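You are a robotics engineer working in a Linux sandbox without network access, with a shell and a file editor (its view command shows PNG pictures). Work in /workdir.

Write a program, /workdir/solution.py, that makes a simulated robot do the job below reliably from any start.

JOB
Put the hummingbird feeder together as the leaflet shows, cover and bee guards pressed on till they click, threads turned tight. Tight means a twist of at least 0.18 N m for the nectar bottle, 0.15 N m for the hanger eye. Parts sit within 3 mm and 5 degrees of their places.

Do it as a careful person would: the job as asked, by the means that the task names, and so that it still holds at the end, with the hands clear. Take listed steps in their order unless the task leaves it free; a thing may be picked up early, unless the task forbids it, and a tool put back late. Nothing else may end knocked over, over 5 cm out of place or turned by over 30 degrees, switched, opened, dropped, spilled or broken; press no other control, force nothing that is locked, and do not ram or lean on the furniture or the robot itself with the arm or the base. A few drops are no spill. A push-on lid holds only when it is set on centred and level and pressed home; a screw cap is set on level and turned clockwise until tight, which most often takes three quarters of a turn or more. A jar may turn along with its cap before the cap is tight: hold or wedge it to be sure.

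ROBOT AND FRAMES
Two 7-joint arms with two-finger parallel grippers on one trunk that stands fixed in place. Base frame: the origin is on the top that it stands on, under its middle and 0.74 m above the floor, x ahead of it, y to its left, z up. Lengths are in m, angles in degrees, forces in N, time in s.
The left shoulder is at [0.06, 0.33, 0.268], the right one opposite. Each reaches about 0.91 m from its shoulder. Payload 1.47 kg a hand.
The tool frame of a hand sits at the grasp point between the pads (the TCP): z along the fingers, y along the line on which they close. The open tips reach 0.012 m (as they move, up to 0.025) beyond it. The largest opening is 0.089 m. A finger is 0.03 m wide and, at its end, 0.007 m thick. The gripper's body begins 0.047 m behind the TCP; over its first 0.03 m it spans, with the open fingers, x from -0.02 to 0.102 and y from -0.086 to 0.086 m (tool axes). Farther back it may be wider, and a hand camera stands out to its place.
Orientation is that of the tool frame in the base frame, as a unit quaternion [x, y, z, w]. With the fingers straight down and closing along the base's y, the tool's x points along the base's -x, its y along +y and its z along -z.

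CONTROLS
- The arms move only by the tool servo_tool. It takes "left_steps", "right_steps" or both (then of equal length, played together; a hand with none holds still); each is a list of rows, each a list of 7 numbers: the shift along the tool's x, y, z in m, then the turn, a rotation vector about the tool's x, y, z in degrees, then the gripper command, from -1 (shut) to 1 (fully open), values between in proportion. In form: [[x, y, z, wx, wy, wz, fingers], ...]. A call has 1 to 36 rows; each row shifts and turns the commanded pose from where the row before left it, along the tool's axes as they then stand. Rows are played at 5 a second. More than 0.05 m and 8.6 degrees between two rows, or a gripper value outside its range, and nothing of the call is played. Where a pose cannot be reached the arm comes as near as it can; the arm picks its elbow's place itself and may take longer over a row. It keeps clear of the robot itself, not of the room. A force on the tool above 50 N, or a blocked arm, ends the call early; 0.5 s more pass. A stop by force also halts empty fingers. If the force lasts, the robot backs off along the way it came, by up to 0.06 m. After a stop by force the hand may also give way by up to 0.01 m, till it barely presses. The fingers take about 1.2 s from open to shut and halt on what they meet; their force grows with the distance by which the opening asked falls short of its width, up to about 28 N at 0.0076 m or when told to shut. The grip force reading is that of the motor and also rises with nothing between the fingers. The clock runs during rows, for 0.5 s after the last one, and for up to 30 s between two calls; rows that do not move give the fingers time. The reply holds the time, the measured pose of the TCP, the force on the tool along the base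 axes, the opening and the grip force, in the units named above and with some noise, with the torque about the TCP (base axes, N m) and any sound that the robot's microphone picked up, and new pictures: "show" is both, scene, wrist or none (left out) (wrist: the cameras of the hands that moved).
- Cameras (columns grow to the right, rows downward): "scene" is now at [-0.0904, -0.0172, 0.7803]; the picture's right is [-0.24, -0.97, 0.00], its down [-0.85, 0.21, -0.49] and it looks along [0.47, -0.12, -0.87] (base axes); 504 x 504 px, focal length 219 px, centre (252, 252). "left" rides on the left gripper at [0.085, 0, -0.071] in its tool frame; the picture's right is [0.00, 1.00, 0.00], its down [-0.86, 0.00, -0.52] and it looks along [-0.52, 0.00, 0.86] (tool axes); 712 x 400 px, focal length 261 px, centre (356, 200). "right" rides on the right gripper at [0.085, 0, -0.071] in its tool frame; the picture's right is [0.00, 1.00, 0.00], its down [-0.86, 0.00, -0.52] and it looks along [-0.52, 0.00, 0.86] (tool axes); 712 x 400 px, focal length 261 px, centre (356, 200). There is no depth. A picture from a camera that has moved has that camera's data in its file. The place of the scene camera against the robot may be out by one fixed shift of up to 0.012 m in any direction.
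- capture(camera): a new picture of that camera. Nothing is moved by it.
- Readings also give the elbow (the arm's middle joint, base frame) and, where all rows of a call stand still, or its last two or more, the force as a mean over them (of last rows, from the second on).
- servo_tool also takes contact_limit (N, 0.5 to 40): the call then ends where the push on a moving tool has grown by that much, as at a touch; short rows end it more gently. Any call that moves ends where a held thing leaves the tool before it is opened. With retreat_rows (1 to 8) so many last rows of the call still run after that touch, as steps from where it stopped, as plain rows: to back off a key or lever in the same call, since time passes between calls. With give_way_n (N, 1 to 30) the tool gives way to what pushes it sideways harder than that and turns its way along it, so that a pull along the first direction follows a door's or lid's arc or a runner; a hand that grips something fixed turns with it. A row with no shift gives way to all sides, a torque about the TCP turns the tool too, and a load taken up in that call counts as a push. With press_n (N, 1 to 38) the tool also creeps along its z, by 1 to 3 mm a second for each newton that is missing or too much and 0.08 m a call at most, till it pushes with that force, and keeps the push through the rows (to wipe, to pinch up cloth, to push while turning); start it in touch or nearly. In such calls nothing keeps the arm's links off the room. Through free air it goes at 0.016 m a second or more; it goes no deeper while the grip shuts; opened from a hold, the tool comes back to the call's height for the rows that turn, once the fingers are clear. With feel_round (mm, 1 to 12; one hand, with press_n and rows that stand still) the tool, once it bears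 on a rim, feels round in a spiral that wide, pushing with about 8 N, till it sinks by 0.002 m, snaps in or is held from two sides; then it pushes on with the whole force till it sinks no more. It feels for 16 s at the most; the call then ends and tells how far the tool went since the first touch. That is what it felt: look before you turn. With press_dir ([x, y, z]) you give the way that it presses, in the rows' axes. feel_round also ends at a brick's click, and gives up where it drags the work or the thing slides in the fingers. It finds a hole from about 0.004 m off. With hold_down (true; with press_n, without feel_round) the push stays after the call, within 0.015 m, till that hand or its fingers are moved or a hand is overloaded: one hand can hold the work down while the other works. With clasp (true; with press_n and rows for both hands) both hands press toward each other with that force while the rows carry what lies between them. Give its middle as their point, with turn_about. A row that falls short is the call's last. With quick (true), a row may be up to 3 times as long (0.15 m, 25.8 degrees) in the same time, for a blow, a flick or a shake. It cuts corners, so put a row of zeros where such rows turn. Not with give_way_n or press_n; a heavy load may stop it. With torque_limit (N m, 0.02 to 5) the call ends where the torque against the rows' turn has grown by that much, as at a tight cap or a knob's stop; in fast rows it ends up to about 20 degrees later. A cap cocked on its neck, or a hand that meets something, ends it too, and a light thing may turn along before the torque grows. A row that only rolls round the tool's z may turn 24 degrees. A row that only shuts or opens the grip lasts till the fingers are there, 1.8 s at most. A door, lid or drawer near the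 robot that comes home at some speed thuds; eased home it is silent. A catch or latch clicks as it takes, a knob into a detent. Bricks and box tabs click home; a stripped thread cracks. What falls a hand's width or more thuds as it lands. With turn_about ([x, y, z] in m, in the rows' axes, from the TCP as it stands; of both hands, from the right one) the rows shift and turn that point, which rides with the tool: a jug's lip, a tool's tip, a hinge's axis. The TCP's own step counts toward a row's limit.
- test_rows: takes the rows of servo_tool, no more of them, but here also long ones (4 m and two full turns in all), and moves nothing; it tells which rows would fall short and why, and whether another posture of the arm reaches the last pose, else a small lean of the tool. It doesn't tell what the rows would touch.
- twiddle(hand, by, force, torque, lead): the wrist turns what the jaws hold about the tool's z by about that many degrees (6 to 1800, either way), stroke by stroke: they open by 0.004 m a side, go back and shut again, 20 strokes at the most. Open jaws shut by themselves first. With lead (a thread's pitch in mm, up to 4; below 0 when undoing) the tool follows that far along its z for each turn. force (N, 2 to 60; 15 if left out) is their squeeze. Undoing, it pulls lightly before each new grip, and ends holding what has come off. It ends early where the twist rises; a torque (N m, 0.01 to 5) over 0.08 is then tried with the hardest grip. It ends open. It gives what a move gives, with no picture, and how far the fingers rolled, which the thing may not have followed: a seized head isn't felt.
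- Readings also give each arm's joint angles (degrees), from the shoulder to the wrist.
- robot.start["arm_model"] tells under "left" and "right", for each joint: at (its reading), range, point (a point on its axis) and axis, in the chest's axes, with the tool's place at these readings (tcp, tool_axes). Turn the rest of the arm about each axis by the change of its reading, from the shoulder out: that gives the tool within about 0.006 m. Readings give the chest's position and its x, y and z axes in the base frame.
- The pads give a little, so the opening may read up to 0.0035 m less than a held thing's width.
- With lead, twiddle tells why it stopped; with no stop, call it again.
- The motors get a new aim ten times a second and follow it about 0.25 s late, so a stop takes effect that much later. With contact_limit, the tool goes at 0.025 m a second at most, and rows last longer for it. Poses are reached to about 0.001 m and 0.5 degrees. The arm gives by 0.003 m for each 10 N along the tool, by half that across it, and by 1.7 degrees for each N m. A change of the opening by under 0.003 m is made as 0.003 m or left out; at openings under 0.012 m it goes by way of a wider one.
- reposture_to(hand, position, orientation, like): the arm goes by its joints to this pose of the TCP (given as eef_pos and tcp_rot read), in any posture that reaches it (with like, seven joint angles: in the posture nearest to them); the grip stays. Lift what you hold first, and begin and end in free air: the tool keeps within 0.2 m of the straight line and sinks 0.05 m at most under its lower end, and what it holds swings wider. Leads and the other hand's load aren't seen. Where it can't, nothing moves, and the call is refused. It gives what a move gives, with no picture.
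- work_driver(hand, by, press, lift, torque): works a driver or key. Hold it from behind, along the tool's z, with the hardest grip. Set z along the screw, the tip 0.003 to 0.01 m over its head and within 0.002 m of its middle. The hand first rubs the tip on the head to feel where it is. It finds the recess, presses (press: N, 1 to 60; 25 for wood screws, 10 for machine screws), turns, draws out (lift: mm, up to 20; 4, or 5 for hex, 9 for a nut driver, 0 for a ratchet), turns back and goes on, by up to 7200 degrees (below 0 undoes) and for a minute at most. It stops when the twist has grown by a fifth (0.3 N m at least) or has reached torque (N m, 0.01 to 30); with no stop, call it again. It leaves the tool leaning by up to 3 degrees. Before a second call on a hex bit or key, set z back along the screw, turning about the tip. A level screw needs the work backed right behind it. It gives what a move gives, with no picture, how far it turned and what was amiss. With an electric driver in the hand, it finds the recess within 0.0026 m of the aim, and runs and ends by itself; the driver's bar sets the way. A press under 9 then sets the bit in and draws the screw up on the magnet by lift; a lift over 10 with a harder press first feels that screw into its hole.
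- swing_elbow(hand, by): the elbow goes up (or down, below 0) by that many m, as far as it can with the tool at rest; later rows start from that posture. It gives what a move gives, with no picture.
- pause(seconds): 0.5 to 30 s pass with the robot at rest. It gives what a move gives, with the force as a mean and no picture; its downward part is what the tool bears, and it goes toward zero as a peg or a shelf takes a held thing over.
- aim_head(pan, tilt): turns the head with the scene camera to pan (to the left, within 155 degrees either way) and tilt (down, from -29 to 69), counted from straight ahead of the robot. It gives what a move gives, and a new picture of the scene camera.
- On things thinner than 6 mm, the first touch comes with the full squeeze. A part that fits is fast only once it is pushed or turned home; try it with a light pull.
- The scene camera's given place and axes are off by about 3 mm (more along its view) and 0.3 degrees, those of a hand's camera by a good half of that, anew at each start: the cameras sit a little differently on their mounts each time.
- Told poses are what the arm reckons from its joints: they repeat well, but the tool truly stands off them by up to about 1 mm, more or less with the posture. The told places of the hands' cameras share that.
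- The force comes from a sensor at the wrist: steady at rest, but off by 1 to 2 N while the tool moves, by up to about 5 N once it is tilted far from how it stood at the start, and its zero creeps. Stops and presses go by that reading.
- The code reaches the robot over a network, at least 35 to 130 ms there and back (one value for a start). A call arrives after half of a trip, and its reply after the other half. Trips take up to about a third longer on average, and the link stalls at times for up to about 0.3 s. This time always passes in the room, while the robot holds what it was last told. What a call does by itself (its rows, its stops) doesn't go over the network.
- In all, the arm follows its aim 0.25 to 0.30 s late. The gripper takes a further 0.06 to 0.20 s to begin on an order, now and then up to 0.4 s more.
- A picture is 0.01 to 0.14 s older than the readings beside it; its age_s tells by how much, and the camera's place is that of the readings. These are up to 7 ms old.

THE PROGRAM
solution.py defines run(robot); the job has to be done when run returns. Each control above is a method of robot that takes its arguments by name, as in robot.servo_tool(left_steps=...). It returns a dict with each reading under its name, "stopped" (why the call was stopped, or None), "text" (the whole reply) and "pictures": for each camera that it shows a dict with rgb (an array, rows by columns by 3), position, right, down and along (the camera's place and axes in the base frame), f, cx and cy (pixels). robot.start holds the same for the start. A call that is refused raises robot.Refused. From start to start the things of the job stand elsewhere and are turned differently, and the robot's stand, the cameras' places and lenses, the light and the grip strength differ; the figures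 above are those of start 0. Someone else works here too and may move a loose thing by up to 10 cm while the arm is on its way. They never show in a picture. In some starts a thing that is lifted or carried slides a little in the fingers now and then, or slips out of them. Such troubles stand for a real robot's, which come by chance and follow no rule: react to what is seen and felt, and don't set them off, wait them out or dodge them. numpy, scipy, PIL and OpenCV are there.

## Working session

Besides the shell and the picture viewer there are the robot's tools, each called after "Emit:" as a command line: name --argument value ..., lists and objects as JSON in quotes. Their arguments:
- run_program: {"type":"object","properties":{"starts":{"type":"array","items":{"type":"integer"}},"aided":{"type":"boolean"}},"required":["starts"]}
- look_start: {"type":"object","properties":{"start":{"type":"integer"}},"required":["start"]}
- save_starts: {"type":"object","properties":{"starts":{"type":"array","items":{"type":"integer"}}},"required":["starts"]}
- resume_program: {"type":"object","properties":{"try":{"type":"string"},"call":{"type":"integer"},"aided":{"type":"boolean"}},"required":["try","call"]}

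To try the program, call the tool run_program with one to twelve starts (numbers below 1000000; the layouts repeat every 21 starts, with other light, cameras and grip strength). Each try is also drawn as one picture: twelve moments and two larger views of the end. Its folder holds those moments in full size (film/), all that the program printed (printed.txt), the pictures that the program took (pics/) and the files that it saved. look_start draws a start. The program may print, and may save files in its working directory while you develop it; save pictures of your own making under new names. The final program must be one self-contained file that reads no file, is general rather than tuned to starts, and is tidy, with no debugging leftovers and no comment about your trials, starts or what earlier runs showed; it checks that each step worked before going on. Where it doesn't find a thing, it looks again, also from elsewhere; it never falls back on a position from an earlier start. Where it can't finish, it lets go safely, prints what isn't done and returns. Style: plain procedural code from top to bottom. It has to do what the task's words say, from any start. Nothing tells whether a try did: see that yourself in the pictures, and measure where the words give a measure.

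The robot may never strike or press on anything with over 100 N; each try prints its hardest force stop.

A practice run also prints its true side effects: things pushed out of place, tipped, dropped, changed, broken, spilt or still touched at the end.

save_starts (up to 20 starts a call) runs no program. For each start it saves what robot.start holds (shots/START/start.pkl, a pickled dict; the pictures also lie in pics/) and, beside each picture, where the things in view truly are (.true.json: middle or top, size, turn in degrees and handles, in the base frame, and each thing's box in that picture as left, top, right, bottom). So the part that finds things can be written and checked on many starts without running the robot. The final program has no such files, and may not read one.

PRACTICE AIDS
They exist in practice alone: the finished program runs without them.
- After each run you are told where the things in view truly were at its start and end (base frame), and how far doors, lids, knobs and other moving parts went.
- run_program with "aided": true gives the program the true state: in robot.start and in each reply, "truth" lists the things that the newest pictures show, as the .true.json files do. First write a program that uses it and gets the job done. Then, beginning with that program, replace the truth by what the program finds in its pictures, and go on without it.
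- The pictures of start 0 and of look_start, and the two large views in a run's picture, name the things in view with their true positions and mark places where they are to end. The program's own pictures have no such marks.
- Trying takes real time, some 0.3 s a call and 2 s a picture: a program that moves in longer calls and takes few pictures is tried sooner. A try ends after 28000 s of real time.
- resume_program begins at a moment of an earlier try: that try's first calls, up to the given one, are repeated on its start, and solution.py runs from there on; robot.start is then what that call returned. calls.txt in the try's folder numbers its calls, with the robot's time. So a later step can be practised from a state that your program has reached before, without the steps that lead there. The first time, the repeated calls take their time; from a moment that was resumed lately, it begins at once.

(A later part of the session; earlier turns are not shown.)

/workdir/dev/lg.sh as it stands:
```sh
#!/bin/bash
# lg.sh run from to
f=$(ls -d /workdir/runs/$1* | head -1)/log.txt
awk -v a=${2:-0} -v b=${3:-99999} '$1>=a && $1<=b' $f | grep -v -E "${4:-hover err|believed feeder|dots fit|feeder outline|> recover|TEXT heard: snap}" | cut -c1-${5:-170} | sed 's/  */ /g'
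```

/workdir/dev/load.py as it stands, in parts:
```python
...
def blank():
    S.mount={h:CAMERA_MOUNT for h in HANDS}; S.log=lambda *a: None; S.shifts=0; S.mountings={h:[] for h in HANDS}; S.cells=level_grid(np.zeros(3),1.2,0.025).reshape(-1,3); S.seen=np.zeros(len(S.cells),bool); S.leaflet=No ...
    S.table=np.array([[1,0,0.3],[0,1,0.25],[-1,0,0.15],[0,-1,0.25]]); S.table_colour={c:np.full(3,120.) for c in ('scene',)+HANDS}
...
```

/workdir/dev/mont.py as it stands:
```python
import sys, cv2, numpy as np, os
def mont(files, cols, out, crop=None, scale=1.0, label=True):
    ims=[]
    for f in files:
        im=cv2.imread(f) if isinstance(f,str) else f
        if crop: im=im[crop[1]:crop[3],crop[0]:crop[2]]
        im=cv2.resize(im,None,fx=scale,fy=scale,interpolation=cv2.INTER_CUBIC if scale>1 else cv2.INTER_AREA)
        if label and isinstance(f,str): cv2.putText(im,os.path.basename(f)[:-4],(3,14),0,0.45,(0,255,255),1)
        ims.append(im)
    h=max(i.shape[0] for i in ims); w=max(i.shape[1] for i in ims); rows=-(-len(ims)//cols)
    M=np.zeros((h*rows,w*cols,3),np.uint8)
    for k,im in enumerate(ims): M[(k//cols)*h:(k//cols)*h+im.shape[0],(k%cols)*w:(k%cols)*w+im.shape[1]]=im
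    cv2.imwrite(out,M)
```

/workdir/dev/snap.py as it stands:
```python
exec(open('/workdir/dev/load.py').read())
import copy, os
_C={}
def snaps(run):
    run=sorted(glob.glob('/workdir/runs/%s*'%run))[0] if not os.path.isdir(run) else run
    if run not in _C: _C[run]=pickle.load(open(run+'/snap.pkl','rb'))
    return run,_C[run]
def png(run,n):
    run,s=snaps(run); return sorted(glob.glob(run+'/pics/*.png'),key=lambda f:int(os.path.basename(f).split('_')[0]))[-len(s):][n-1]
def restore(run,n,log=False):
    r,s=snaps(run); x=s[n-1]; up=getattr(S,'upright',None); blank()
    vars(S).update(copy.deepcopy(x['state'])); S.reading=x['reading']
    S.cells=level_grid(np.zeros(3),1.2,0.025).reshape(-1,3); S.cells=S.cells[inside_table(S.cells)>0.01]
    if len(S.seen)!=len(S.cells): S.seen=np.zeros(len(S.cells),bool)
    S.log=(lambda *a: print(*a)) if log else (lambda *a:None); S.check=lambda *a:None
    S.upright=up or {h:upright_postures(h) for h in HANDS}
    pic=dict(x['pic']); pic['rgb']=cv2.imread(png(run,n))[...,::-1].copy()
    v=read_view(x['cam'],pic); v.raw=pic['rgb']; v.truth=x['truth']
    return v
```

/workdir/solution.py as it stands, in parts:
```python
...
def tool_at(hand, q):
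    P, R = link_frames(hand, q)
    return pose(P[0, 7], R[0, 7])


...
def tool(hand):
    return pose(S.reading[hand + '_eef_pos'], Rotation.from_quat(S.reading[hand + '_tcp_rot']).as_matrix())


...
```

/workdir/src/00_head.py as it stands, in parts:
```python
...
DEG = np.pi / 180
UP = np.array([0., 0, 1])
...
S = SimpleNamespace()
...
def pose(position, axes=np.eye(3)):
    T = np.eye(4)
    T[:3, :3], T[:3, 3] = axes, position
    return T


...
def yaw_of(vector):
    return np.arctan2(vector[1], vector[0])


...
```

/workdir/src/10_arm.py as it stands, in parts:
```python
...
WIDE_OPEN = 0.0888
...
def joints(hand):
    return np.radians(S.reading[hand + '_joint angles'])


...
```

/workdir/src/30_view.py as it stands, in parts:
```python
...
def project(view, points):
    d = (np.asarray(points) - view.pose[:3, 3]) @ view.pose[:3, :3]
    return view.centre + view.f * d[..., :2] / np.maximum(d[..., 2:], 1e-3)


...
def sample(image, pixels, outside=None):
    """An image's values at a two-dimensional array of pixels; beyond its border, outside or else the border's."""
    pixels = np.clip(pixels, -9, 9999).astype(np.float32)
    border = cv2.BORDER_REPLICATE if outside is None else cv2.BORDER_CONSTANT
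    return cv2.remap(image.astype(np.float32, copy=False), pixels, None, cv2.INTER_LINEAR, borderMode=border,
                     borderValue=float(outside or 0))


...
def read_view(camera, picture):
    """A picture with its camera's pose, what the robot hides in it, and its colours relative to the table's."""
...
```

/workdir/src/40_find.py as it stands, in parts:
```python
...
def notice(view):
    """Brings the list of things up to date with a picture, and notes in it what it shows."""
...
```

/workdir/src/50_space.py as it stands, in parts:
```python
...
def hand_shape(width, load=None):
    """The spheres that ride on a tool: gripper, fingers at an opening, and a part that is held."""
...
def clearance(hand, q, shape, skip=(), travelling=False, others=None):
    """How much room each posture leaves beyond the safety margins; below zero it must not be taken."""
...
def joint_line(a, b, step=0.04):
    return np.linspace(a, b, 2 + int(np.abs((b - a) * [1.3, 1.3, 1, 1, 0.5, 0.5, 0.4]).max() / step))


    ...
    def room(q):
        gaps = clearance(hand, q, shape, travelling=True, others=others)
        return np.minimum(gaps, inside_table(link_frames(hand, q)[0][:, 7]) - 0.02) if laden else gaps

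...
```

View /workdir/tmp/m.png

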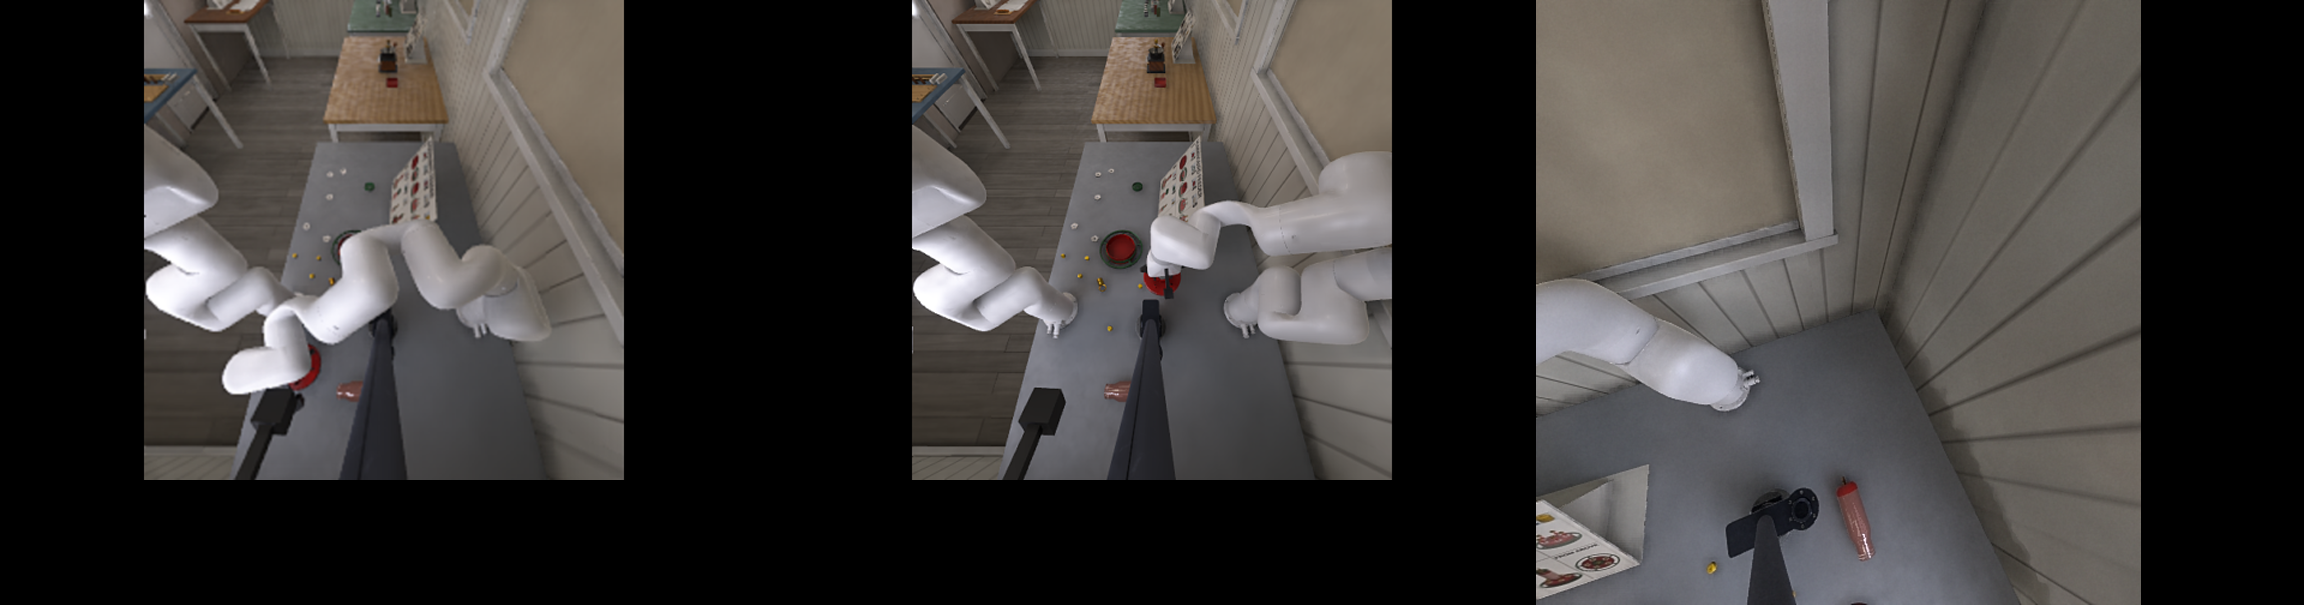

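```bash
cd /workdir; cat dev/data.py; python - <<'E'
exec(open('/workdir/dev/load.py').read())
ROOM=pickle.load(open('/workdir/tmp/room.pkl','rb'))
for L in range(21):
    t,_=ROOM[L]; lf=[x for x in TRUTH[L] if x['kind']=='leaflet'][0]
    S.table=t
    P=np.array([x['p'][:2] for x in TRUTH[L] if x['kind']!='leaflet'])
    print(L,'yaw %.0f'%(np.degrees(yaw_of(t[0]))),t[:,2],'size',t[0,2]+t[2,2],t[1,2]+t[3,2],'leaflet to edges',np.round(t[:,2]-t[:,:2]@lf['p'][:2],2),'yaw %.0f'%(lf['yaw']-np.degrees(yaw_of(t[0]))),'parts to edges',np.round((t[:,2]-P@t[:,:2].T).min(0),2))
E
```

```text
import pickle, glob, json, numpy as np
def rundir(L): return glob.glob(f'/workdir/runs/01[56]_start{42+L}')[0]
def views(L):
    out=[]
    for f in sorted(glob.glob(rundir(L)+'/p0*.pkl')):
        c,r,t=pickle.load(open(f,'rb')); c={k:(np.array(v) if k in('position','right','down','along') else v) for k,v in c.items()}
        c['name']=f.split('_')[-1][:-4]; out.append((c,r,t))
    return out
SHORT={'feeder basin':'basin','perch ring':'ring','feeder flower':'flower','ant moat':'moat','feeder cover':'cover','bee guard':'guard','nectar bottle':'bottle','hanger eye':'eye','leaflet':'leaflet'}
if __name__=='__main__':
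    T={}
    for L in range(21):
        al=[t for c,r,tt in views(L) for t in (tt or [])]
        for s in (L,L+21):
            for f in glob.glob(f'/workdir/shots/{s}/pics/*.true.json'):
                j=json.load(open(f)); al+= j if isinstance(j,list) else j['things']
        u=[]
        for t in al:
            if not any(t['name']==v['name'] and np.linalg.norm(np.array(t['centre'])-v['centre'])<0.01 for v in u): u.append(t)
        T[L]=[dict(kind=SHORT[t['name']],p=np.array(t['centre']),yaw=t['yaw'],size=t['size']) for t in u]
        print(L,len(u),[(t['p'][:2].tolist(),t['yaw'],t['size']) for t in T[L] if t['kind']=='leaflet'])
    pickle.dump(T,open('/workdir/tmp/truth.pkl','wb'))
else:
    TRUTH=pickle.load(open('/workdir/tmp/truth.pkl','rb'))
0 yaw 0 [1.245 0.435 0.245 0.405] size 1.4900000000000002 0.8400000000000001 leaflet to edges [0.97 0.3  0.52 0.54] yaw 5 parts to edges [0.32 0.39 0.28 0.03]
1 yaw 45 [0.355 0.385 0.475 1.095] size 0.8300000000000001 1.48 leaflet to edges [0.57 0.95 0.26 0.53] yaw 85 parts to edges [0.03 0.32 0.43 0.27]
2 yaw 0 [1.145 0.415 0.345 0.425] size 1.49 0.8400000000000001 leaflet to edges [0.45 0.57 1.04 0.27] yaw -175 parts to edges [0.27 0.03 0.48 0.45]
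3 yaw 45 [0.585 0.305 0.255 1.175] size 0.84 1.48 leaflet to edges [0.19 0.62 0.65 0.86] yaw -84 parts to edges [0.39 0.33 0.08 0.24]
4 yaw 45 [0.395 0.455 0.435 1.035] size 0.8300000000000001 1.49 leaflet to edges [0.55 1.01 0.28 0.48] yaw 93 parts to edges [0.03 0.24 0.4  0.23]
5 yaw 45 [0.465 0.345 0.385 1.165] size 0.8500000000000001 1.51 leaflet to edges [0.63 0.92 0.22 0.59] yaw 103 parts to edges [0.08 0.34 0.44 0.27]
6 yaw 45 [0.405 0.405 0.425 1.085] size 0.8300000000000001 1.49 leaflet to edges [0.52 1.02 0.31 0.47] yaw 89 parts to edges [0.05 0.37 0.39 0.24]
7 yaw 45 [0.355 0.395 0.485 1.085] size 0.84 1.48 leaflet to edges [0.53 1.01 0.31 0.47] yaw 94 parts to edges [0.03 0.41 0.45 0.34]
8 yaw 0 [1.145 0.405 0.345 0.435] size 1.49 0.8400000000000001 leaflet to edges [0.57 0.61 0.92 0.23] yaw 166 parts to edges [0.28 0.04 0.49 0.4 ]
9 yaw 0 [1.125 0.395 0.355 0.435] size 1.48 0.8300000000000001 leaflet to edges [0.46 0.56 1.02 0.27] yaw 171 parts to edges [0.37 0.04 0.37 0.36]
10 yaw 0 [1.045 0.395 0.445 0.435] size 1.49 0.8300000000000001 leaflet to edges [0.55 0.52 0.94 0.31] yaw 176 parts to edges [0.26 0.03 0.27 0.48]
11 yaw 0 [1.225 0.435 0.255 0.405] size 1.48 0.8400000000000001 leaflet to edges [0.86 0.29 0.62 0.55] yaw -5 parts to edges [0.35 0.47 0.33 0.03]Traceback (most recent call last):
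  File "<stdin>", line 4, in <module>
IndexError: list index out of range
```

```bash
cd /workdir; python - <<'E'
exec(open('/workdir/dev/snap.py').read())
r,s=snaps('019_start94')
V=[restore('019_start94',n) for n in (2,3,5,6,10,11,12,13)]
ims=[]
for v in V:
    xs=np.arange(-0.7,1.0,0.004); zs=np.arange(0.9,-0.1,-0.004)
    P=np.stack(np.broadcast_arrays(xs[None],-0.435-0.05,zs[:,None]),-1)
    im=sample(v.raw,project(v,P),0).astype(np.uint8)[...,::-1].copy()
    for x in (-0.4,0,0.4): cv2.line(im,(int((x+0.7)/0.004),0),(int((x+0.7)/0.004),8),(0,255,0))
    for z in (0,0.2,0.4,0.6): cv2.line(im,(0,int((0.9-z)/0.004)),(8,int((0.9-z)/0.004)),(0,255,0))
    ims.append(im); print(v.camera,v.pose[:3,3])
mont(ims,4,'tmp/m.png')
E
```

```text
scene [-0.185 -0.068  0.781]
scene [-0.087 -0.     0.781]
right [0.304 0.039 0.481]
scene [-0.087 -0.     0.781]
scene [-0.087 -0.     0.781]
right [0.607 0.107 0.23 ]
right [0.568 0.021 0.207]
right [0.398 0.101 0.233]
```

View /workdir/tmp/m.png

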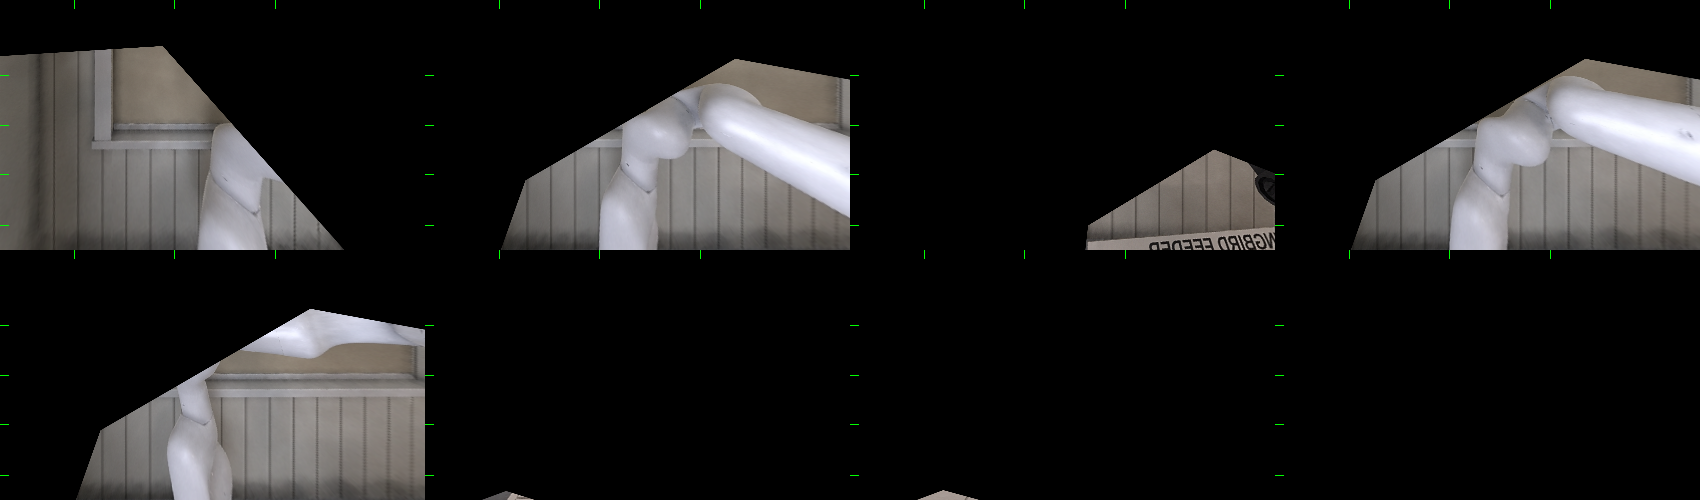

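```bash
cd /workdir; python - <<'E'
exec(open('/workdir/dev/load.py').read())
ROOM=pickle.load(open('/workdir/tmp/room.pkl','rb'))
ims=[]
for L,idx in ((10,(4,)),(3,(3,)),(3,(5,)),(1,(4,)),(5,(4,)),(2,(4,)),(0,(5,)),(2,(5,)),(9,(5,))):
    blank(); t,lf=ROOM[L]; S.table=t
    lfp=[x for x in TRUTH[L] if x['kind']=='leaflet'][0]['p'][:2]
    long=[k for k in range(4) if t[k,2]+t[(k+2)%4,2]<1]; w=min(long,key=lambda k:t[k,2]-t[k,:2]@lfp)
    n=np.r_[t[w,:2],0]; c=t[(w-1)%4]; u=-np.r_[c[:2],0]; corner=n*t[w,2]-u*c[2]
    for i in idx:
        cam,r,_=rawviews(L)[i]; S.reading=r; v=read_view(cam['name'],cam)
        xs=np.arange(-0.3,1.7,0.004); zs=np.arange(0.8,-0.1,-0.004)
        P=corner+n*0.05+xs[None,:,None]*u+zs[:,None,None]*UP
        im=sample(cam['rgb'],project(v,P),0).astype(np.uint8)[...,::-1].copy()
        for x in np.arange(0,1.6,0.1): cv2.line(im,(int((x+0.3)/0.004),0),(int((x+0.3)/0.004),12 if abs(x%0.5)<.01 else 5),(0,255,0))
        for z in (0,0.2,0.4,0.6): cv2.line(im,(0,int((0.8-z)/0.004)),(8,int((0.8-z)/0.004)),(0,255,0))
        o=v.pose[:3,3]-corner; print(L,i,'cam u,v,z',o@u,-o@n,o[2]); ims.append(im)
mont(ims,3,'tmp/m.png')
E
```

```text
10 4 cam u,v,z 0.2601 0.3666 0.7812
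3 3 cam u,v,z 1.3538980156401963 0.6674486506863513 0.7811
3 5 cam u,v,z 1.2368718433538228 0.6467304219975852 0.7811
1 4 cam u,v,z 0.302692770669886 0.29596056300356643 0.7812
5 4 cam u,v,z 0.26255134931364854 0.20596056300356622 0.7812
2 4 cam u,v,z 0.16020000000000004 0.35669999999999996 0.7812
0 5 cam u,v,z 1.3324 0.43500000000000005 0.7811
2 5 cam u,v,z 0.25770000000000004 0.4249 0.7812
9 5 cam u,v,z 0.2677 0.435 0.7812
```

View /workdir/tmp/m.png

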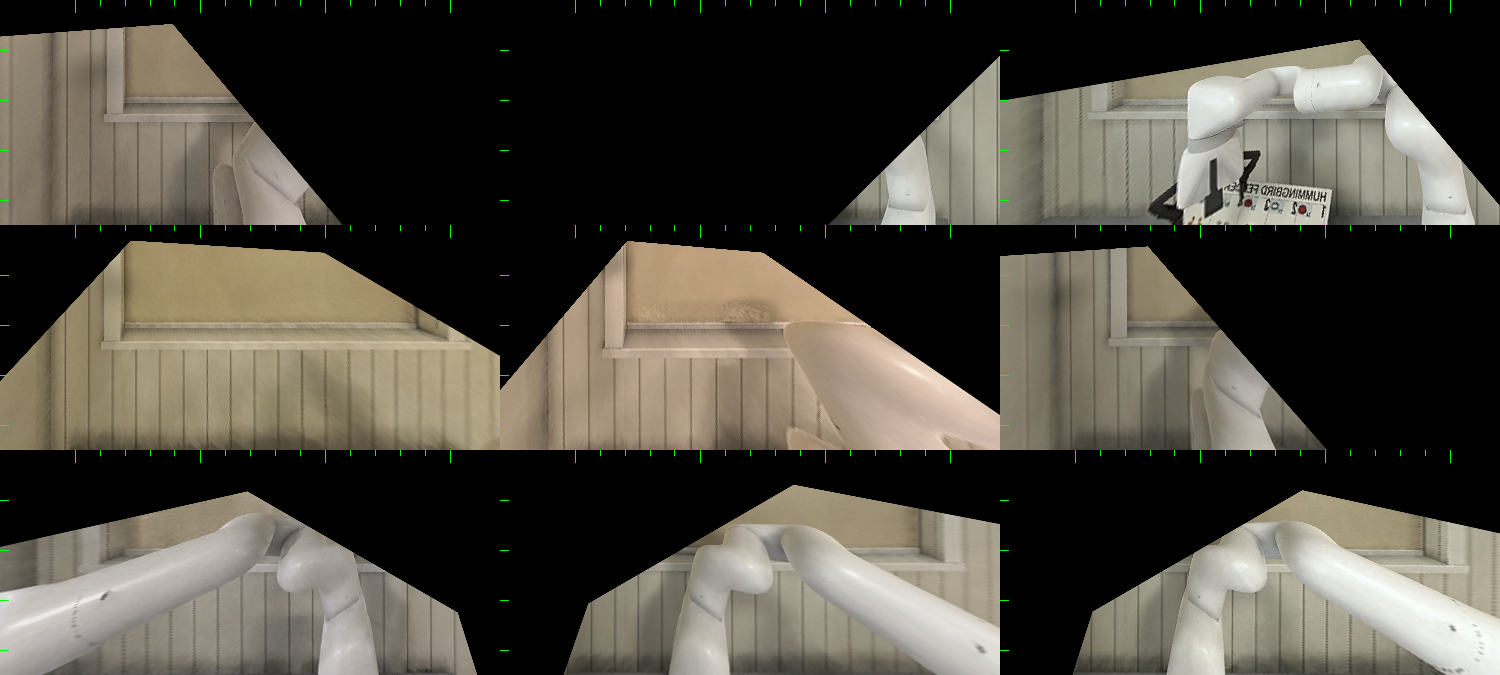

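```bash
cd /workdir
dev/lg.sh 019_start91 186 197;  dev/lg.sh 019_start88 385 425 | grep -v '> mount'; dev/lg.sh 019_start90 700 745| grep -v '> mount'; dev/lg.sh 019_start87 255 285| grep -v '> mount'; dev/lg.sh 019_start92 445 490| grep -v '> mount'
```

```text
 187.8 c126 p26 shows flower 0.81
 187.8 c126 p26 > mount flower ========= 
 187.8 c126 p26 > pick_up flower [0.69,-0.26] right lean 0 cost 0.881 [9.,44.3,-1.4,75.4,1.1,60.2,133.5]
 190.0 c127 p26 SETBACK no free way for the right arm
 190.0 c127 p26 > mount flower ========= 
 190.0 c127 p26 > pick_up flower [0.69,-0.26] right lean 0 cost 0.881 [9.,44.3,-1.4,75.4,1.1,60.2,133.5]
 194.0 c128 p26 SETBACK no free way for the right arm
 194.0 c128 p26 > mount flower ========= 
 194.0 c128 p26 > pick_up flower [0.69,-0.26] right lean 0 cost 0.881 [9.,44.3,-1.4,75.4,1.1,60.2,133.5]
 386.7 c264 p43 gripped guard w 15.7 tcp [203.2,294.7,28.2] F 27.7
 388.9 c266 p43 > put_on guard right
 388.9 c266 p43 > follow left 1 [0.,-43.6,0.,111.6,0.,112.1,-44.7]
 390.1 c267 p43 > follow right 1 [36.5,-13.5,-0.8,147.9,-0.4,45.6,-97.5]
 393.2 c270 p44 load guard [0.27,0.91,0.] [0.,0.,0.] 0.184
 393.2 c270 p44 true-believed load (tool axes) [-0.64,0.24,0.3] tilt 0
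 403.7 c276 p44 home at 46.8
 405.7 c277 p44 click? 20 1 45.5 (-4 -3.6 17.5)
 410.3 c282 p45 shows guard 0.944
 410.3 c282 p45 > pick_up guard [0.28,0.26] right lean 0 cost 0.431 [67.2,35.1,1.5,90.6,-1.,54.3,-39.]
 412.5 c283 p45 > follow right 1 [67.2,35.1,1.5,90.6,-1.,54.3,-39.]
 415.2 c286 p46 examine guard (([276.6,263.3] 0.902 0.987) ([276.6,263.3] 0.902 0.987))
 420.6 c289 p46 gripped guard w 15.7 tcp [276.6,262.9,28.4] F 28.0
 422.8 c291 p46 > put_on guard right
 422.8 c291 p46 > follow right 1 [43.5,-23.8,0.2,156.7,0.1,47.1,6.]
 709.6 c445 p61 > follow right 2 [-13.5,23.4,1.2,106.9,-0.6,49.8,6.]
 717.7 c450 p62 examine moat (([617.,-453.1] 0.919 0.982) ([617.,-453.1] 0.919 0.982))
 723.9 c453 p62 gripped moat w 53.2 tcp [616.8,-453.3,26.6] F 27.2
 726.2 c455 p62 > put_on moat right
 726.2 c455 p62 > follow right 1 [30.6,-39.2,0.4,145.2,0.4,73.9,24.]
 729.4 c458 p63 load moat [-1.29,0.01,0.31] [-0.,1.9,-0.] 0.894
 729.4 c458 p63 true-believed load (tool axes) [-0.05,0.22,-0.] tilt 0
 729.4 c458 p63 stud share 0.725
 741.6 c464 p63 home at 172.5
 257.1 c161 p32 > put_on flower right
 257.1 c161 p32 > follow right 1 [-28.2,9.9,0.7,121.2,-0.5,49.,51.]
 259.9 c164 p33 load flower [0.,0.,0.] [0.,0.,0.] 0
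 259.9 c164 p33 true-believed load (tool axes) [-0.26,1.16,0.] tilt 0
 272.9 c170 p33 home at 37.4
 277.6 c175 p34 shows flower 0.772
 277.6 c175 p34 > shift flower
 277.6 c175 p34 > pick_up flower [0.05,-0.21] left lean -18 cost 1.67 [85.7,16.2,3.1,124.9,23.,26.3,123.]
 280.4 c176 p34 SETBACK the right arm cannot make room
 280.4 c176 p34 > shift flower
 280.4 c176 p34 > pick_up flower [0.05,-0.21] left lean -18 cost 1.67 [85.7,16.2,3.1,124.9,23.,26.3,123.]
 282.3 c177 p34 SETBACK the right arm cannot make room
 282.3 c177 p34 > shift flower
 282.3 c177 p34 > pick_up flower [0.05,-0.21] left lean -18 cost 1.67 [85.7,16.2,3.1,124.9,23.,26.3,123.]
 284.2 c178 p34 SETBACK the right arm cannot make room
 284.2 c178 p34 > shift flower
 284.2 c178 p34 > pick_up flower [0.05,-0.21] left lean -18 cost 1.67 [85.7,16.2,3.1,124.9,23.,26.3,123.]
 449.1 c296 p45 > pick_up guard [0.62,0.2] left lean 0 cost 0.152 [15.5,33.6,-1.6,93.,1.1,53.4,151.5]
 451.0 c297 p45 > follow left 1 [15.5,33.6,-1.6,93.,1.1,53.4,151.5]
 452.7 c300 p46 examine guard (([625.8,200.3] 0.9 0.992) ([625.8,200.3] 0.917 0.992))
 458.6 c303 p46 gripped guard w 15.7 tcp [626.,200.,28.5] F 28.0
 460.8 c305 p46 > put_on guard left
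 460.8 c305 p46 > follow left 1 [36.2,3.7,-7.2,129.2,0.4,47.3,138.]
 464.6 c308 p47 load guard [-0.27,0.12,-0.] [0.,0.,0.] 0.284
 464.6 c308 p47 true-believed load (tool axes) [-0.37,0.45,0.1] tilt 0
 475.5 c314 p47 home at 46.7
 477.5 c315 p47 click? 20 1 45.6 (-5.3 2 18.9)
 482.4 c320 p48 shows guard 0.987
 482.4 c320 p48 > pick_up guard [0.15,0.09] right lean 0 cost 0.805 [81.,8.,-1.3,131.5,0.3,40.5,151.5]
 484.6 c321 p48 > follow left 2 [140.,-20.4,0.,132.,0.,68.4,132.]
```

```bash
cd /workdir; dev/lg.sh 019_start88 425 999 | grep -v '> mount' | head -22; echo;  dev/lg.sh 019_start90 745 999| grep -v '> mount' | head -14; echo; dev/lg.sh 019_start92 484 999| grep -v '> mount' | head -12; python - <<'E'
exec(open('/workdir/dev/snap.py').read())
v=restore('019_start91',26); notice(v); h='right'; goal=np.radians([9.,44.3,-1.4,75.4,1.1,60.2,133.5]); sh=hand_shape(WIDE_OPEN)
print(joints(h)/DEG, S.table,S.walls, S.leaflet[:2,3],np.degrees(yaw_of(S.leaflet[:3,0])))
clearance(h,joint_line(joints(h),goal,0.3),sh,travelling=True); print(S.gaps)
print([(t.kind,t.pose[:2,3]) for t in S.things])
E
```

```text
 426.0 c294 p47 load guard [0.51,1.17,0.] [0.,0.,0.] 0.138
 426.0 c294 p47 true-believed load (tool axes) [-0.16,0.08,-0.1] tilt 0
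 433.3 c298 p47 touch at 53.1
 434.9 c299 p47 pressed to 47.0
 436.0 c300 p47 home at 47.2
 437.9 c301 p47 click? 20 1 45.6 (-5.1 -3.4 20.3)
 442.5 c306 p48 shows guard 1
 442.5 c306 p48 > shift guard
 442.5 c306 p48 > pick_up guard [0.07,-0.05] left lean -18 cost 1.79 [78.2,6.4,6.,131.1,9.7,58.5,24.]
 446.8 c307 p48 > follow right 1 [14.,-20.4,0.,132.,0.,68.4,3.5]
 448.3 c308 p48 > follow left 1 [78.2,6.4,6.,131.1,9.7,58.5,24.]
 452.3 c312 p49 examine guard (([70.5,-52.7] 0.985 0.979) ([70.5,-52.7] 0.985 0.979))
 457.5 c315 p49 gripped guard w 15.7 tcp [68.9,-50.8,31.7] F 28.3
 459.7 c317 p49 > set_down (left right) True
 459.7 c317 p49 SETBACK no free way for the left arm
 459.7 c317 p49 > set_down (left) True
 459.7 c317 p49 SETBACK no free way for the left arm
 459.7 c317 p49 > set_down (left) True
 459.7 c317 p49 SETBACK no free way for the left arm
 459.7 c317 p49 > set_down (left) True
 459.7 c317 p49 SETBACK no free way for the left arm
 459.7 c317 p49 > set_down (left) True

 746.3 c469 p64 shows moat 0.947
 746.3 c469 p64 > shift eye
 746.3 c469 p64 > pick_up eye [0.11,0.12] right lean 57 cost 2.91 [141.9,89.3,-85.6,58.4,34.7,111.7,109.5]
 752.5 c470 p64 SETBACK no free way for the right arm
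 752.5 c470 p64 > shift eye
 752.5 c470 p64 > pick_up eye [0.11,0.12] right lean 57 cost 2.91 [141.9,89.3,-85.6,58.4,34.7,111.7,109.5]
 760.7 c471 p64 SETBACK no free way for the right arm
 760.7 c471 p64 > shift eye
 760.7 c471 p64 > pick_up eye [0.11,0.12] right lean 57 cost 2.91 [141.9,89.3,-85.6,58.4,34.7,111.7,109.5]
 769.0 c472 p64 SETBACK no free way for the right arm
 769.0 c472 p64 > shift eye
 769.0 c472 p64 > pick_up eye [0.11,0.12] right lean 57 cost 2.91 [141.9,89.3,-85.6,58.4,34.7,111.7,109.5]
 777.1 c473 p64 SETBACK no free way for the right arm
 777.1 c473 p64 > shift eye

 484.6 c321 p48 > follow left 2 [140.,-20.4,0.,132.,0.,68.4,132.]
 491.7 c324 p48 > follow right 1 [81.,8.,-1.3,131.5,0.3,40.5,151.5]
 497.7 c328 p49 examine guard (([148.9,87.] 0.833 0.956) ([148.9,87.] 0.833 0.956))
 503.5 c331 p49 gripped guard w 15.7 tcp [149.4,87.2,28.2] F 28.2
 505.7 c333 p49 > put_on guard right
 505.7 c333 p49 > follow right 1 [57.,32.7,-1.1,87.5,0.9,59.8,90.]
 508.5 c336 p50 load guard [0.2,-0.02,-0.] [0.,0.,0.] 0.64
 508.5 c336 p50 true-believed load (tool axes) [-0.46,0.1,0.1] tilt 0
 519.9 c342 p50 home at 46.9
 521.9 c343 p50 click? 20 1 45.6 (-3.3 -4 19.4)
 526.8 c348 p51 shows guard 0.989
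 526.8 c348 p51 > search guard
[132.9 -20.7   6.3 132.2   2.3  68.2  76.5] [[ 0.707  0.707  0.365]
 [-0.707  0.707  0.395]
 [-0.707 -0.707  0.475]
 [ 0.707 -0.707  1.085]] [0.425 0.455 0.535 1.145] [ 0.321 -0.546] 140.79999999999998
[[ 0.218  0.22   0.226  0.236  0.169  0.067 -0.008 -0.05  -0.053 -0.016  0.047]
 [ 0.036  0.043  0.049  0.06   0.067  0.07   0.067  0.075  0.079  0.079  0.074]
 [ 0.081  0.081  0.081  0.081  0.081  0.081  0.081  0.081  0.078  0.05   0.019]
 [ 0.317  0.292  0.27   0.255  0.201  0.171  0.126  0.118  0.16   0.111  0.058]
 [ 0.225  0.255  0.287  0.318  0.35   0.357  0.359  0.361  0.363  0.364  0.363]
 [ 0.04  -0.034 -0.072  0.005  0.007  0.097  0.192  0.183  0.183  0.182  0.181]
 [ 0.207  0.226  0.245  0.262  0.279  0.295  0.309  0.323  0.336  0.347  0.357]]
[('moat', array([ 0.595, -0.456])), ('flower', array([ 0.522, -0.136])), ('flower', array([ 0.693, -0.257])), ('flower', array([ 0.633, -0.218])), ('guard', array([ 0.067, -0.066])), ('bottle', array([0.328, 0.066])), ('guard', array([0.15 , 0.128])), ('guard', array([ 0.406, -0.213])), ('guard', array([0.228, 0.174])), ('eye', array([0.226, 0.125])), ('guard', array([0.207, 0.022])), ('basin', array([ 0.329, -0.116]))]
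```

```bash
cd /workdir; grep -h -B2 -A3 -E 'REFUSED|STOP|TEXT.*short' runs/019_*/log.txt | grep -v -E '> mount|> recover' | cut -c1-330 | sed 's/  */ /g' | head -50;  dev/lg.sh 019_start92 526 999| grep -v '> mount' | head -5
```

```text
 576.0 c372 p57 > set_down (left right) True
 576.0 c372 p57 > follow left 2 [46.9,23.4,3.5,98.6,13.3,100.8,18.]
 576.0 c373 p57 REFUSED it found no way there; nothing moved [44.1,27.5,3.2,121.9,-113.6,-48.1,42.6] [43.1,27.4,1.6,105.,-56.8,8.2,29.9]
 580.4 c375 p57 SETBACK the left arm did not reach its posture: None
 580.4 c375 p57 > set_down (left) True
 580.4 c375 p57 > follow left 2 [46.9,23.4,3.5,98.6,13.3,100.8,18.]
 580.4 c376 p57 REFUSED it found no way there; nothing moved [80.1,52.3,-59.3,74.6,-119.5,-35.5,124.] [68.,39.8,-29.6,81.3,-59.8,14.5,96.4]
 582.7 c378 p57 TEXT left hand out of reach, approached as far as the arm can: row 3 (row 3: joint 7 at its end (1 is at the shoulder); short by 0.016 m and 8.0 degrees)
 584.1 c378 p57 SETBACK the left arm did not get through: None
 584.1 c378 p57 > set_down (left) True
 584.1 c378 p57 > follow left 2 [46.9,23.4,3.5,98.6,13.3,100.8,18.]
 584.1 c379 p57 REFUSED it found no way there; nothing moved [79.7,76.,-96.2,52.6,-93.8,-39.6,176.] [74.8,40.4,-48.1,86.,-46.9,8.1,136.7]
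 596.7 c386 p58 load bottle [0.44,0.17,-0.98] [-0.,1.01,0.] 0.768
 596.7 c386 p58 true-believed load (tool axes) [-4.63,0.01,-4.71] tilt 0
--
 417.4 c271 p44 > follow right 1 [42.,-14.5,0.,91.6,0.,102.9,-34.6]
 419.3 c272 p44 > follow left 1 [19.6,3.,9.9,130.,-0.9,47.,133.5]
 419.3 c273 p44 REFUSED it found no way there; nothing moved [-82.1,-25.9,56.7,154.1,-149.2,-45.4,3.1] [-31.3,-11.4,33.3,142.,-75.1,0.8,68.3]
 425.7 c277 p44 SETBACK the left arm did not reach its posture: None
 425.7 c277 p44 > set_down (left) True
 425.7 c277 p44 > follow left 1 [12.2,27.8,0.9,99.,-0.7,53.2,127.5]
 425.7 c278 p44 REFUSED it found no way there; nothing moved [-80.5,-32.3,72.4,132.6,-99.8,-24.6,104.9] [-34.2,-2.3,36.7,115.8,-50.2,14.3,116.2]
 429.8 c282 p44 TEXT left hand out of reach, approached as far as the arm can: row 1 (row 1: joint 7 at its end (1 is at the shoulder); short by 0.014 m and 7.0 degrees)
 430.6 c282 p44 SETBACK the left arm did not get through: None
 430.6 c282 p44 > set_down (left) True
 430.6 c282 p44 > follow left 2 [12.2,27.8,0.9,99.,-0.7,53.3,151.5]
 430.6 c283 p44 REFUSED it found no way there; nothing moved [-107.8,-58.2,64.9,103.2,-85.2,-50.8,175.1] [-46.9,-24.1,32.5,113.4,-42.6,-2.2,170.6]
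 440.6 c291 p45 load guard [0.,0.,0.] [0.,0.,0.] 0
 440.6 c291 p45 true-believed load (tool axes) [0.76,0.47,0.5] tilt 0
--
 667.7 c452 p63 > put_on moat left
 667.7 c452 p63 > follow left 1 [24.7,-18.,-0.3,129.6,0.1,68.6,105.]
 667.7 c453 p63 STOP reposture_to stopped (left hand): the held thing left the tool; the commanded pose is now the measured one
 667.7 c453 p63 WIDTH reposture_to 52.8 21.3
 668.9 c453 p63 SETBACK the moat slipped out of the fingers
--
 727.6 c491 p69 > set_down (left right) True
 727.6 c491 p69 > follow right 1 [59.9,11.9,1.6,121.4,-2.7,79.6,-3.]
 727.6 c492 p69 REFUSED it found no way there; nothing moved [33.1,30.4,38.3,115.4,4.1,93.,-154.8] [59.9,11.9,1.6,121.4,-2.7,79.6,-3.]
 736.0 c498 p70 load eye [-2.39,0.17,0.56] [0.,-2.48,-0.] 0.517
 736.0 c498 p70 true-believed load (tool axes) [-1.46,0.24,-0.33] tilt 2
 744.7 c503 p70 > pick_up eye [0.22,-0.05] right lean 0 cost 0.374 [61.9,-20.9,1.9,154.1,0.9,46.8,87.]
--
 172.1 c99 p21 > put_on cover right
 172.1 c99 p21 > follow right 2 [64.8,42.4,-0.4,66.6,0.1,71.,-115.5]
 172.1 c100 p21 STOP reposture_to stopped (right hand): the arm was blocked (upper arm on something outside); the commanded pose is now the measured one
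 175.8 c100 p21 SETBACK the right arm did not reach its posture: stopped (right hand): the arm was blocked (upper arm on something outside); the commanded pose is now the measured one
 175.8 c100 p21 > set_down (right) True
 526.8 c348 p51 shows guard 0.989
 526.8 c348 p51 > search guard
 528.1 c349 p52 > shift guard
 528.1 c349 p52 SETBACK the guard is out of reach
 528.1 c349 p52 > shift guard
```

```bash
cd /workdir; cat > dev/x1.py <<'E'
def run(robot):
    S.reading=robot.start; h='left'; q0=joints(h); qg=np.radians([19.6,3.,9.9,130.,-0.9,47.,133.5])
    np.set_printoptions(precision=0,suppress=True)
    def to(q,tag):
        T=tool_at(h,q)
        try:
            S.reading=robot.reposture_to(hand=h,position=T[:3,3].tolist(),like=(q/DEG).tolist(),orientation=Rotation.from_matrix(T[:3,:3]).as_quat().tolist())
            print(tag,'ok',q/DEG,'err',(joints(h)-q)/DEG,S.reading['stopped']); return True
        except robot.Refused as e: print(tag,'REF',q/DEG,T[:3,3]*1000,'tilt %.0f'%(np.arccos(-T[2,2])/DEG))
    print(q0/DEG,tool(h)[:3,3]*1000)
    for f in (0.1,0.2,0.3,0.4,0.5,0.6,0.7,0.85,1):
        if to(q0+f*(qg-q0),f): 
            if not to(q0,'  back'): break
E
cat src/[0-9]*.py dev/x1.py > solution.py; grep -n . runs/019_start92/calls.txt | sed -n 270,274p
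```

```text
270:270 416.2 s servo_tool
271:271 417.4 s servo_tool
272:272 419.3 s reposture_to
273:273 420.7 s servo_tool
274:274 422.5 s servo_tool
```

Emit:
resume_program --try "019_start92" --call 272

```text
start 92: the program ran to its end; ended at 429 s after 12 calls; force stops 0; side effects: feeder guard is still touched; picture: runs/020_start92/film.png
truly, at the start (base frame, m): feeder basin middle [0.44, 0.153, 0.017], turned -171.0 degrees; perch ring middle [0.654, 0.11, 0.006], turned -105.0 degrees; feeder flower middle [0.626, 0.341, 0.004], turned -38.0 degrees; feeder flower middle [0.814, 0.214, 0.004], turned -112.0 degrees; feeder flower middle [0.535, 0.265, 0.004], turned 117.0 degrees; feeder flower middle [0.738, 0.3, 0.004], turned -36.0 degrees; feeder flower middle [0.34, 0.357, 0.004], turned 114.0 degrees; ant moat middle [0.864, 0.29, 0.007], turned 93.0 degrees; feeder cover middle [0.232, 0.192, 0.018], turned -3.0 degrees; bee guard middle [0.412, 0.261, 0.007], turned 141.0 degrees; bee guard middle [0.335, 0.304, 0.007], turned -169.0 degrees; nectar bottle middle [0.168, 0.009, 0.026], turned 6.0 degrees; hanger eye middle [0.294, -0.033, 0.011], turned -126.0 degrees; leaflet middle [0.579, -0.209, 0.133], turned 166.0 degrees
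truly, at the end (base frame, m): feeder basin middle [0.439, 0.155, 0.017], turned -170.0 degrees; perch ring middle [0.439, 0.156, 0.014], turned 33.0 degrees; feeder flower middle [0.415, 0.194, 0.042], turned 5.0 degrees; feeder flower middle [0.469, 0.19, 0.042], turned -67.0 degrees; feeder flower middle [0.394, 0.144, 0.042], turned 136.0 degrees; feeder flower middle [0.435, 0.109, 0.042], turned 5.0 degrees; feeder flower middle [0.481, 0.138, 0.042], turned 7.0 degrees; ant moat middle [0.864, 0.29, 0.007], turned 93.0 degrees; feeder cover middle [0.439, 0.155, 0.041], turned 32.0 degrees; bee guard middle [0.435, 0.109, 0.053], turned 120.0 degrees; bee guard middle [0.149, 0.088, 0.007], turned -116.0 degrees; bee guard middle [0.394, 0.144, 0.053], turned 157.0 degrees; nectar bottle middle [0.168, 0.009, 0.026], turned 6.0 degrees; hanger eye middle [0.294, -0.033, 0.011], turned -126.0 degrees
[ -82.  -26.   57.  154. -149.  -45.    3.] [254. 364. 103.]
0.1 ok [ -72.  -23.   52.  152. -134.  -36.   16.] err [ 0.  0. -0. -0. -1.  0.  1.] None
  back ok [ -82.  -26.   57.  154. -149.  -45.    3.] err [ 1.  1. -0. -0. -1.  0.  1.] None
0.2 ok [ -62.  -20.   47.  149. -120.  -27.   29.] err [-0.  0. -0. -0. -0. -0. -0.] None
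  back ok [ -82.  -26.   57.  154. -149.  -45.    3.] err [ 0.  1. -0. -0. -1.  0.  1.] None
0.3 ok [ -52.  -17.   43.  147. -105.  -18.   42.] err [ 0.  0. -0.  0.  0. -0. -1.] None
  back ok [ -82.  -26.   57.  154. -149.  -45.    3.] err [ 1.  1. -1. -0. -1.  0.  1.] None
0.4 REF [-41. -14.  38. 144. -90.  -8.  55.] [534. 261. 213.] tilt 46
0.5 REF [-31. -11.  33. 142. -75.   1.  68.] [561. 250. 231.] tilt 48
0.6 REF [-21.  -9.  29. 140. -60.  10.  81.] [573. 239. 231.] tilt 45
0.7 REF [-11.  -6.  24. 137. -45.  19.  94.] [568. 223. 215.] tilt 37
0.85 REF [  4.  -1.  17. 134. -23.  33. 114.] [528. 179. 173.] tilt 21
1 REF [ 20.   3.  10. 130.  -1.  47. 134.] [450. 111. 134.] tilt 0
```

```bash
cd /workdir; python - <<'E'
s=open('dev/x1.py').read()
s=s[:s.index("    for f in (0.1")]+'''
    to(q0+0.3*(qg-q0),'pre')
    for f in (0.33,0.36,0.4,0.45,0.5,0.55,0.6,0.7,0.85,1): to(q0+f*(qg-q0),f)
    to(q0,'home')
    S.reading=robot.servo_tool(left_steps=[[0,0,0,0,0,0,1]])
    for f in (0.5,1):
        if to(q0+f*(qg-q0),'empty %s'%f): to(q0,'  back')
'''
open('dev/x1.py','w').write(s)
E
cat src/[0-9]*.py dev/x1.py > solution.py
```

```text
(no output)
```

Emit:
resume_program --try "019_start92" --call 272

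```text
start 92: the program ran to its end; ended at 446 s after 17 calls; force stops 0; side effects: none; picture: runs/021_start92/film.png
truly, at the start (base frame, m): feeder basin middle [0.44, 0.153, 0.017], turned -171.0 degrees; perch ring middle [0.654, 0.11, 0.006], turned -105.0 degrees; feeder flower middle [0.626, 0.341, 0.004], turned -38.0 degrees; feeder flower middle [0.814, 0.214, 0.004], turned -112.0 degrees; feeder flower middle [0.535, 0.265, 0.004], turned 117.0 degrees; feeder flower middle [0.738, 0.3, 0.004], turned -36.0 degrees; feeder flower middle [0.34, 0.357, 0.004], turned 114.0 degrees; ant moat middle [0.864, 0.29, 0.007], turned 93.0 degrees; feeder cover middle [0.232, 0.192, 0.018], turned -3.0 degrees; bee guard middle [0.412, 0.261, 0.007], turned 141.0 degrees; bee guard middle [0.335, 0.304, 0.007], turned -169.0 degrees; nectar bottle middle [0.168, 0.009, 0.026], turned 6.0 degrees; hanger eye middle [0.294, -0.033, 0.011], turned -126.0 degrees; leaflet middle [0.579, -0.209, 0.133], turned 166.0 degrees
truly, at the end (base frame, m): feeder basin middle [0.439, 0.155, 0.017], turned -170.0 degrees; perch ring middle [0.439, 0.156, 0.014], turned 33.0 degrees; feeder flower middle [0.415, 0.194, 0.042], turned 5.0 degrees; feeder flower middle [0.469, 0.19, 0.042], turned -67.0 degrees; feeder flower middle [0.394, 0.144, 0.042], turned 136.0 degrees; feeder flower middle [0.435, 0.109, 0.042], turned 5.0 degrees; feeder flower middle [0.481, 0.138, 0.042], turned 17.0 degrees; ant moat middle [0.864, 0.29, 0.007], turned 93.0 degrees; feeder cover middle [0.439, 0.155, 0.041], turned 32.0 degrees; bee guard middle [0.6, 0.119, 0.007], turned -65.0 degrees; bee guard middle [0.149, 0.088, 0.007], turned -116.0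 degrees; nectar bottle middle [0.168, 0.009, 0.026], turned 6.0 degrees; hanger eye middle [0.294, -0.033, 0.011], turned -126.0 degrees
[ -82.  -26.   57.  154. -149.  -45.    3.] [254. 364. 103.]
pre ok [ -52.  -17.   43.  147. -105.  -18.   42.] err [ 0. -0. -0.  0.  0.  0. -0.] None
0.33 ok [ -49.  -16.   41.  146. -100.  -15.   46.] err [-1. -0.  1.  1.  2. -0. -2.] None
0.36 ok [-45. -15.  40. 145. -96. -12.  50.] err [-0. -0.  0.  0.  0.  0. -0.] None
0.4 ok [-41. -14.  38. 144. -90.  -8.  55.] err [ 2.  0. -2. -0. -1.  1.  0.] None
0.45 ok [-36. -13.  36. 143. -82.  -4.  62.] err [-2. -0.  2. -0. -0. -0.  1.] None
0.5 ok [-31. -11.  33. 142. -75.   1.  68.] err [ 1.  0. -1.  0.  0.  0. -0.] None
0.55 ok [-26. -10.  31. 141. -68.   5.  75.] err [-2. -0.  3.  0.  2. -0. -2.] None
0.6 ok [-21.  -9.  29. 140. -60.  10.  81.] err [-1. -0.  1.  0. -0. -0.  0.] None
0.7 ok [-11.  -6.  24. 137. -45.  19.  94.] err [-1. -0.  1.  0.  0. -0. -0.] None
0.85 ok [  4.  -1.  17. 134. -23.  33. 114.] err [-11.  -0.  11.   0.   0.  -0.   0.] None
1 ok [ 20.   3.  10. 130.  -1.  47. 134.] err [-5.  0.  5. -0. -0.  0.  0.] None
home REF [ -82.  -26.   57.  154. -149.  -45.    3.] [254. 364. 104.] tilt 0
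empty 0.5 ok [-31. -11.  33. 142. -75.   1.  68.] err [ 0.  0. -1. -0. -2. -0.  2.] None
  back ok [ -82.  -26.   57.  154. -149.  -45.    3.] err [ 1.  1. -1.  0. -1.  1.  1.] None
empty 1 ok [ 20.   3.  10. 130.  -1.  47. 134.] err [-1. -0.  1.  0. -0. -0.  0.] None
  back ok [ -82.  -26.   57.  154. -149.  -45.    3.] err [ 1.  0. -1.  0. -0.  0.  0.] None
```

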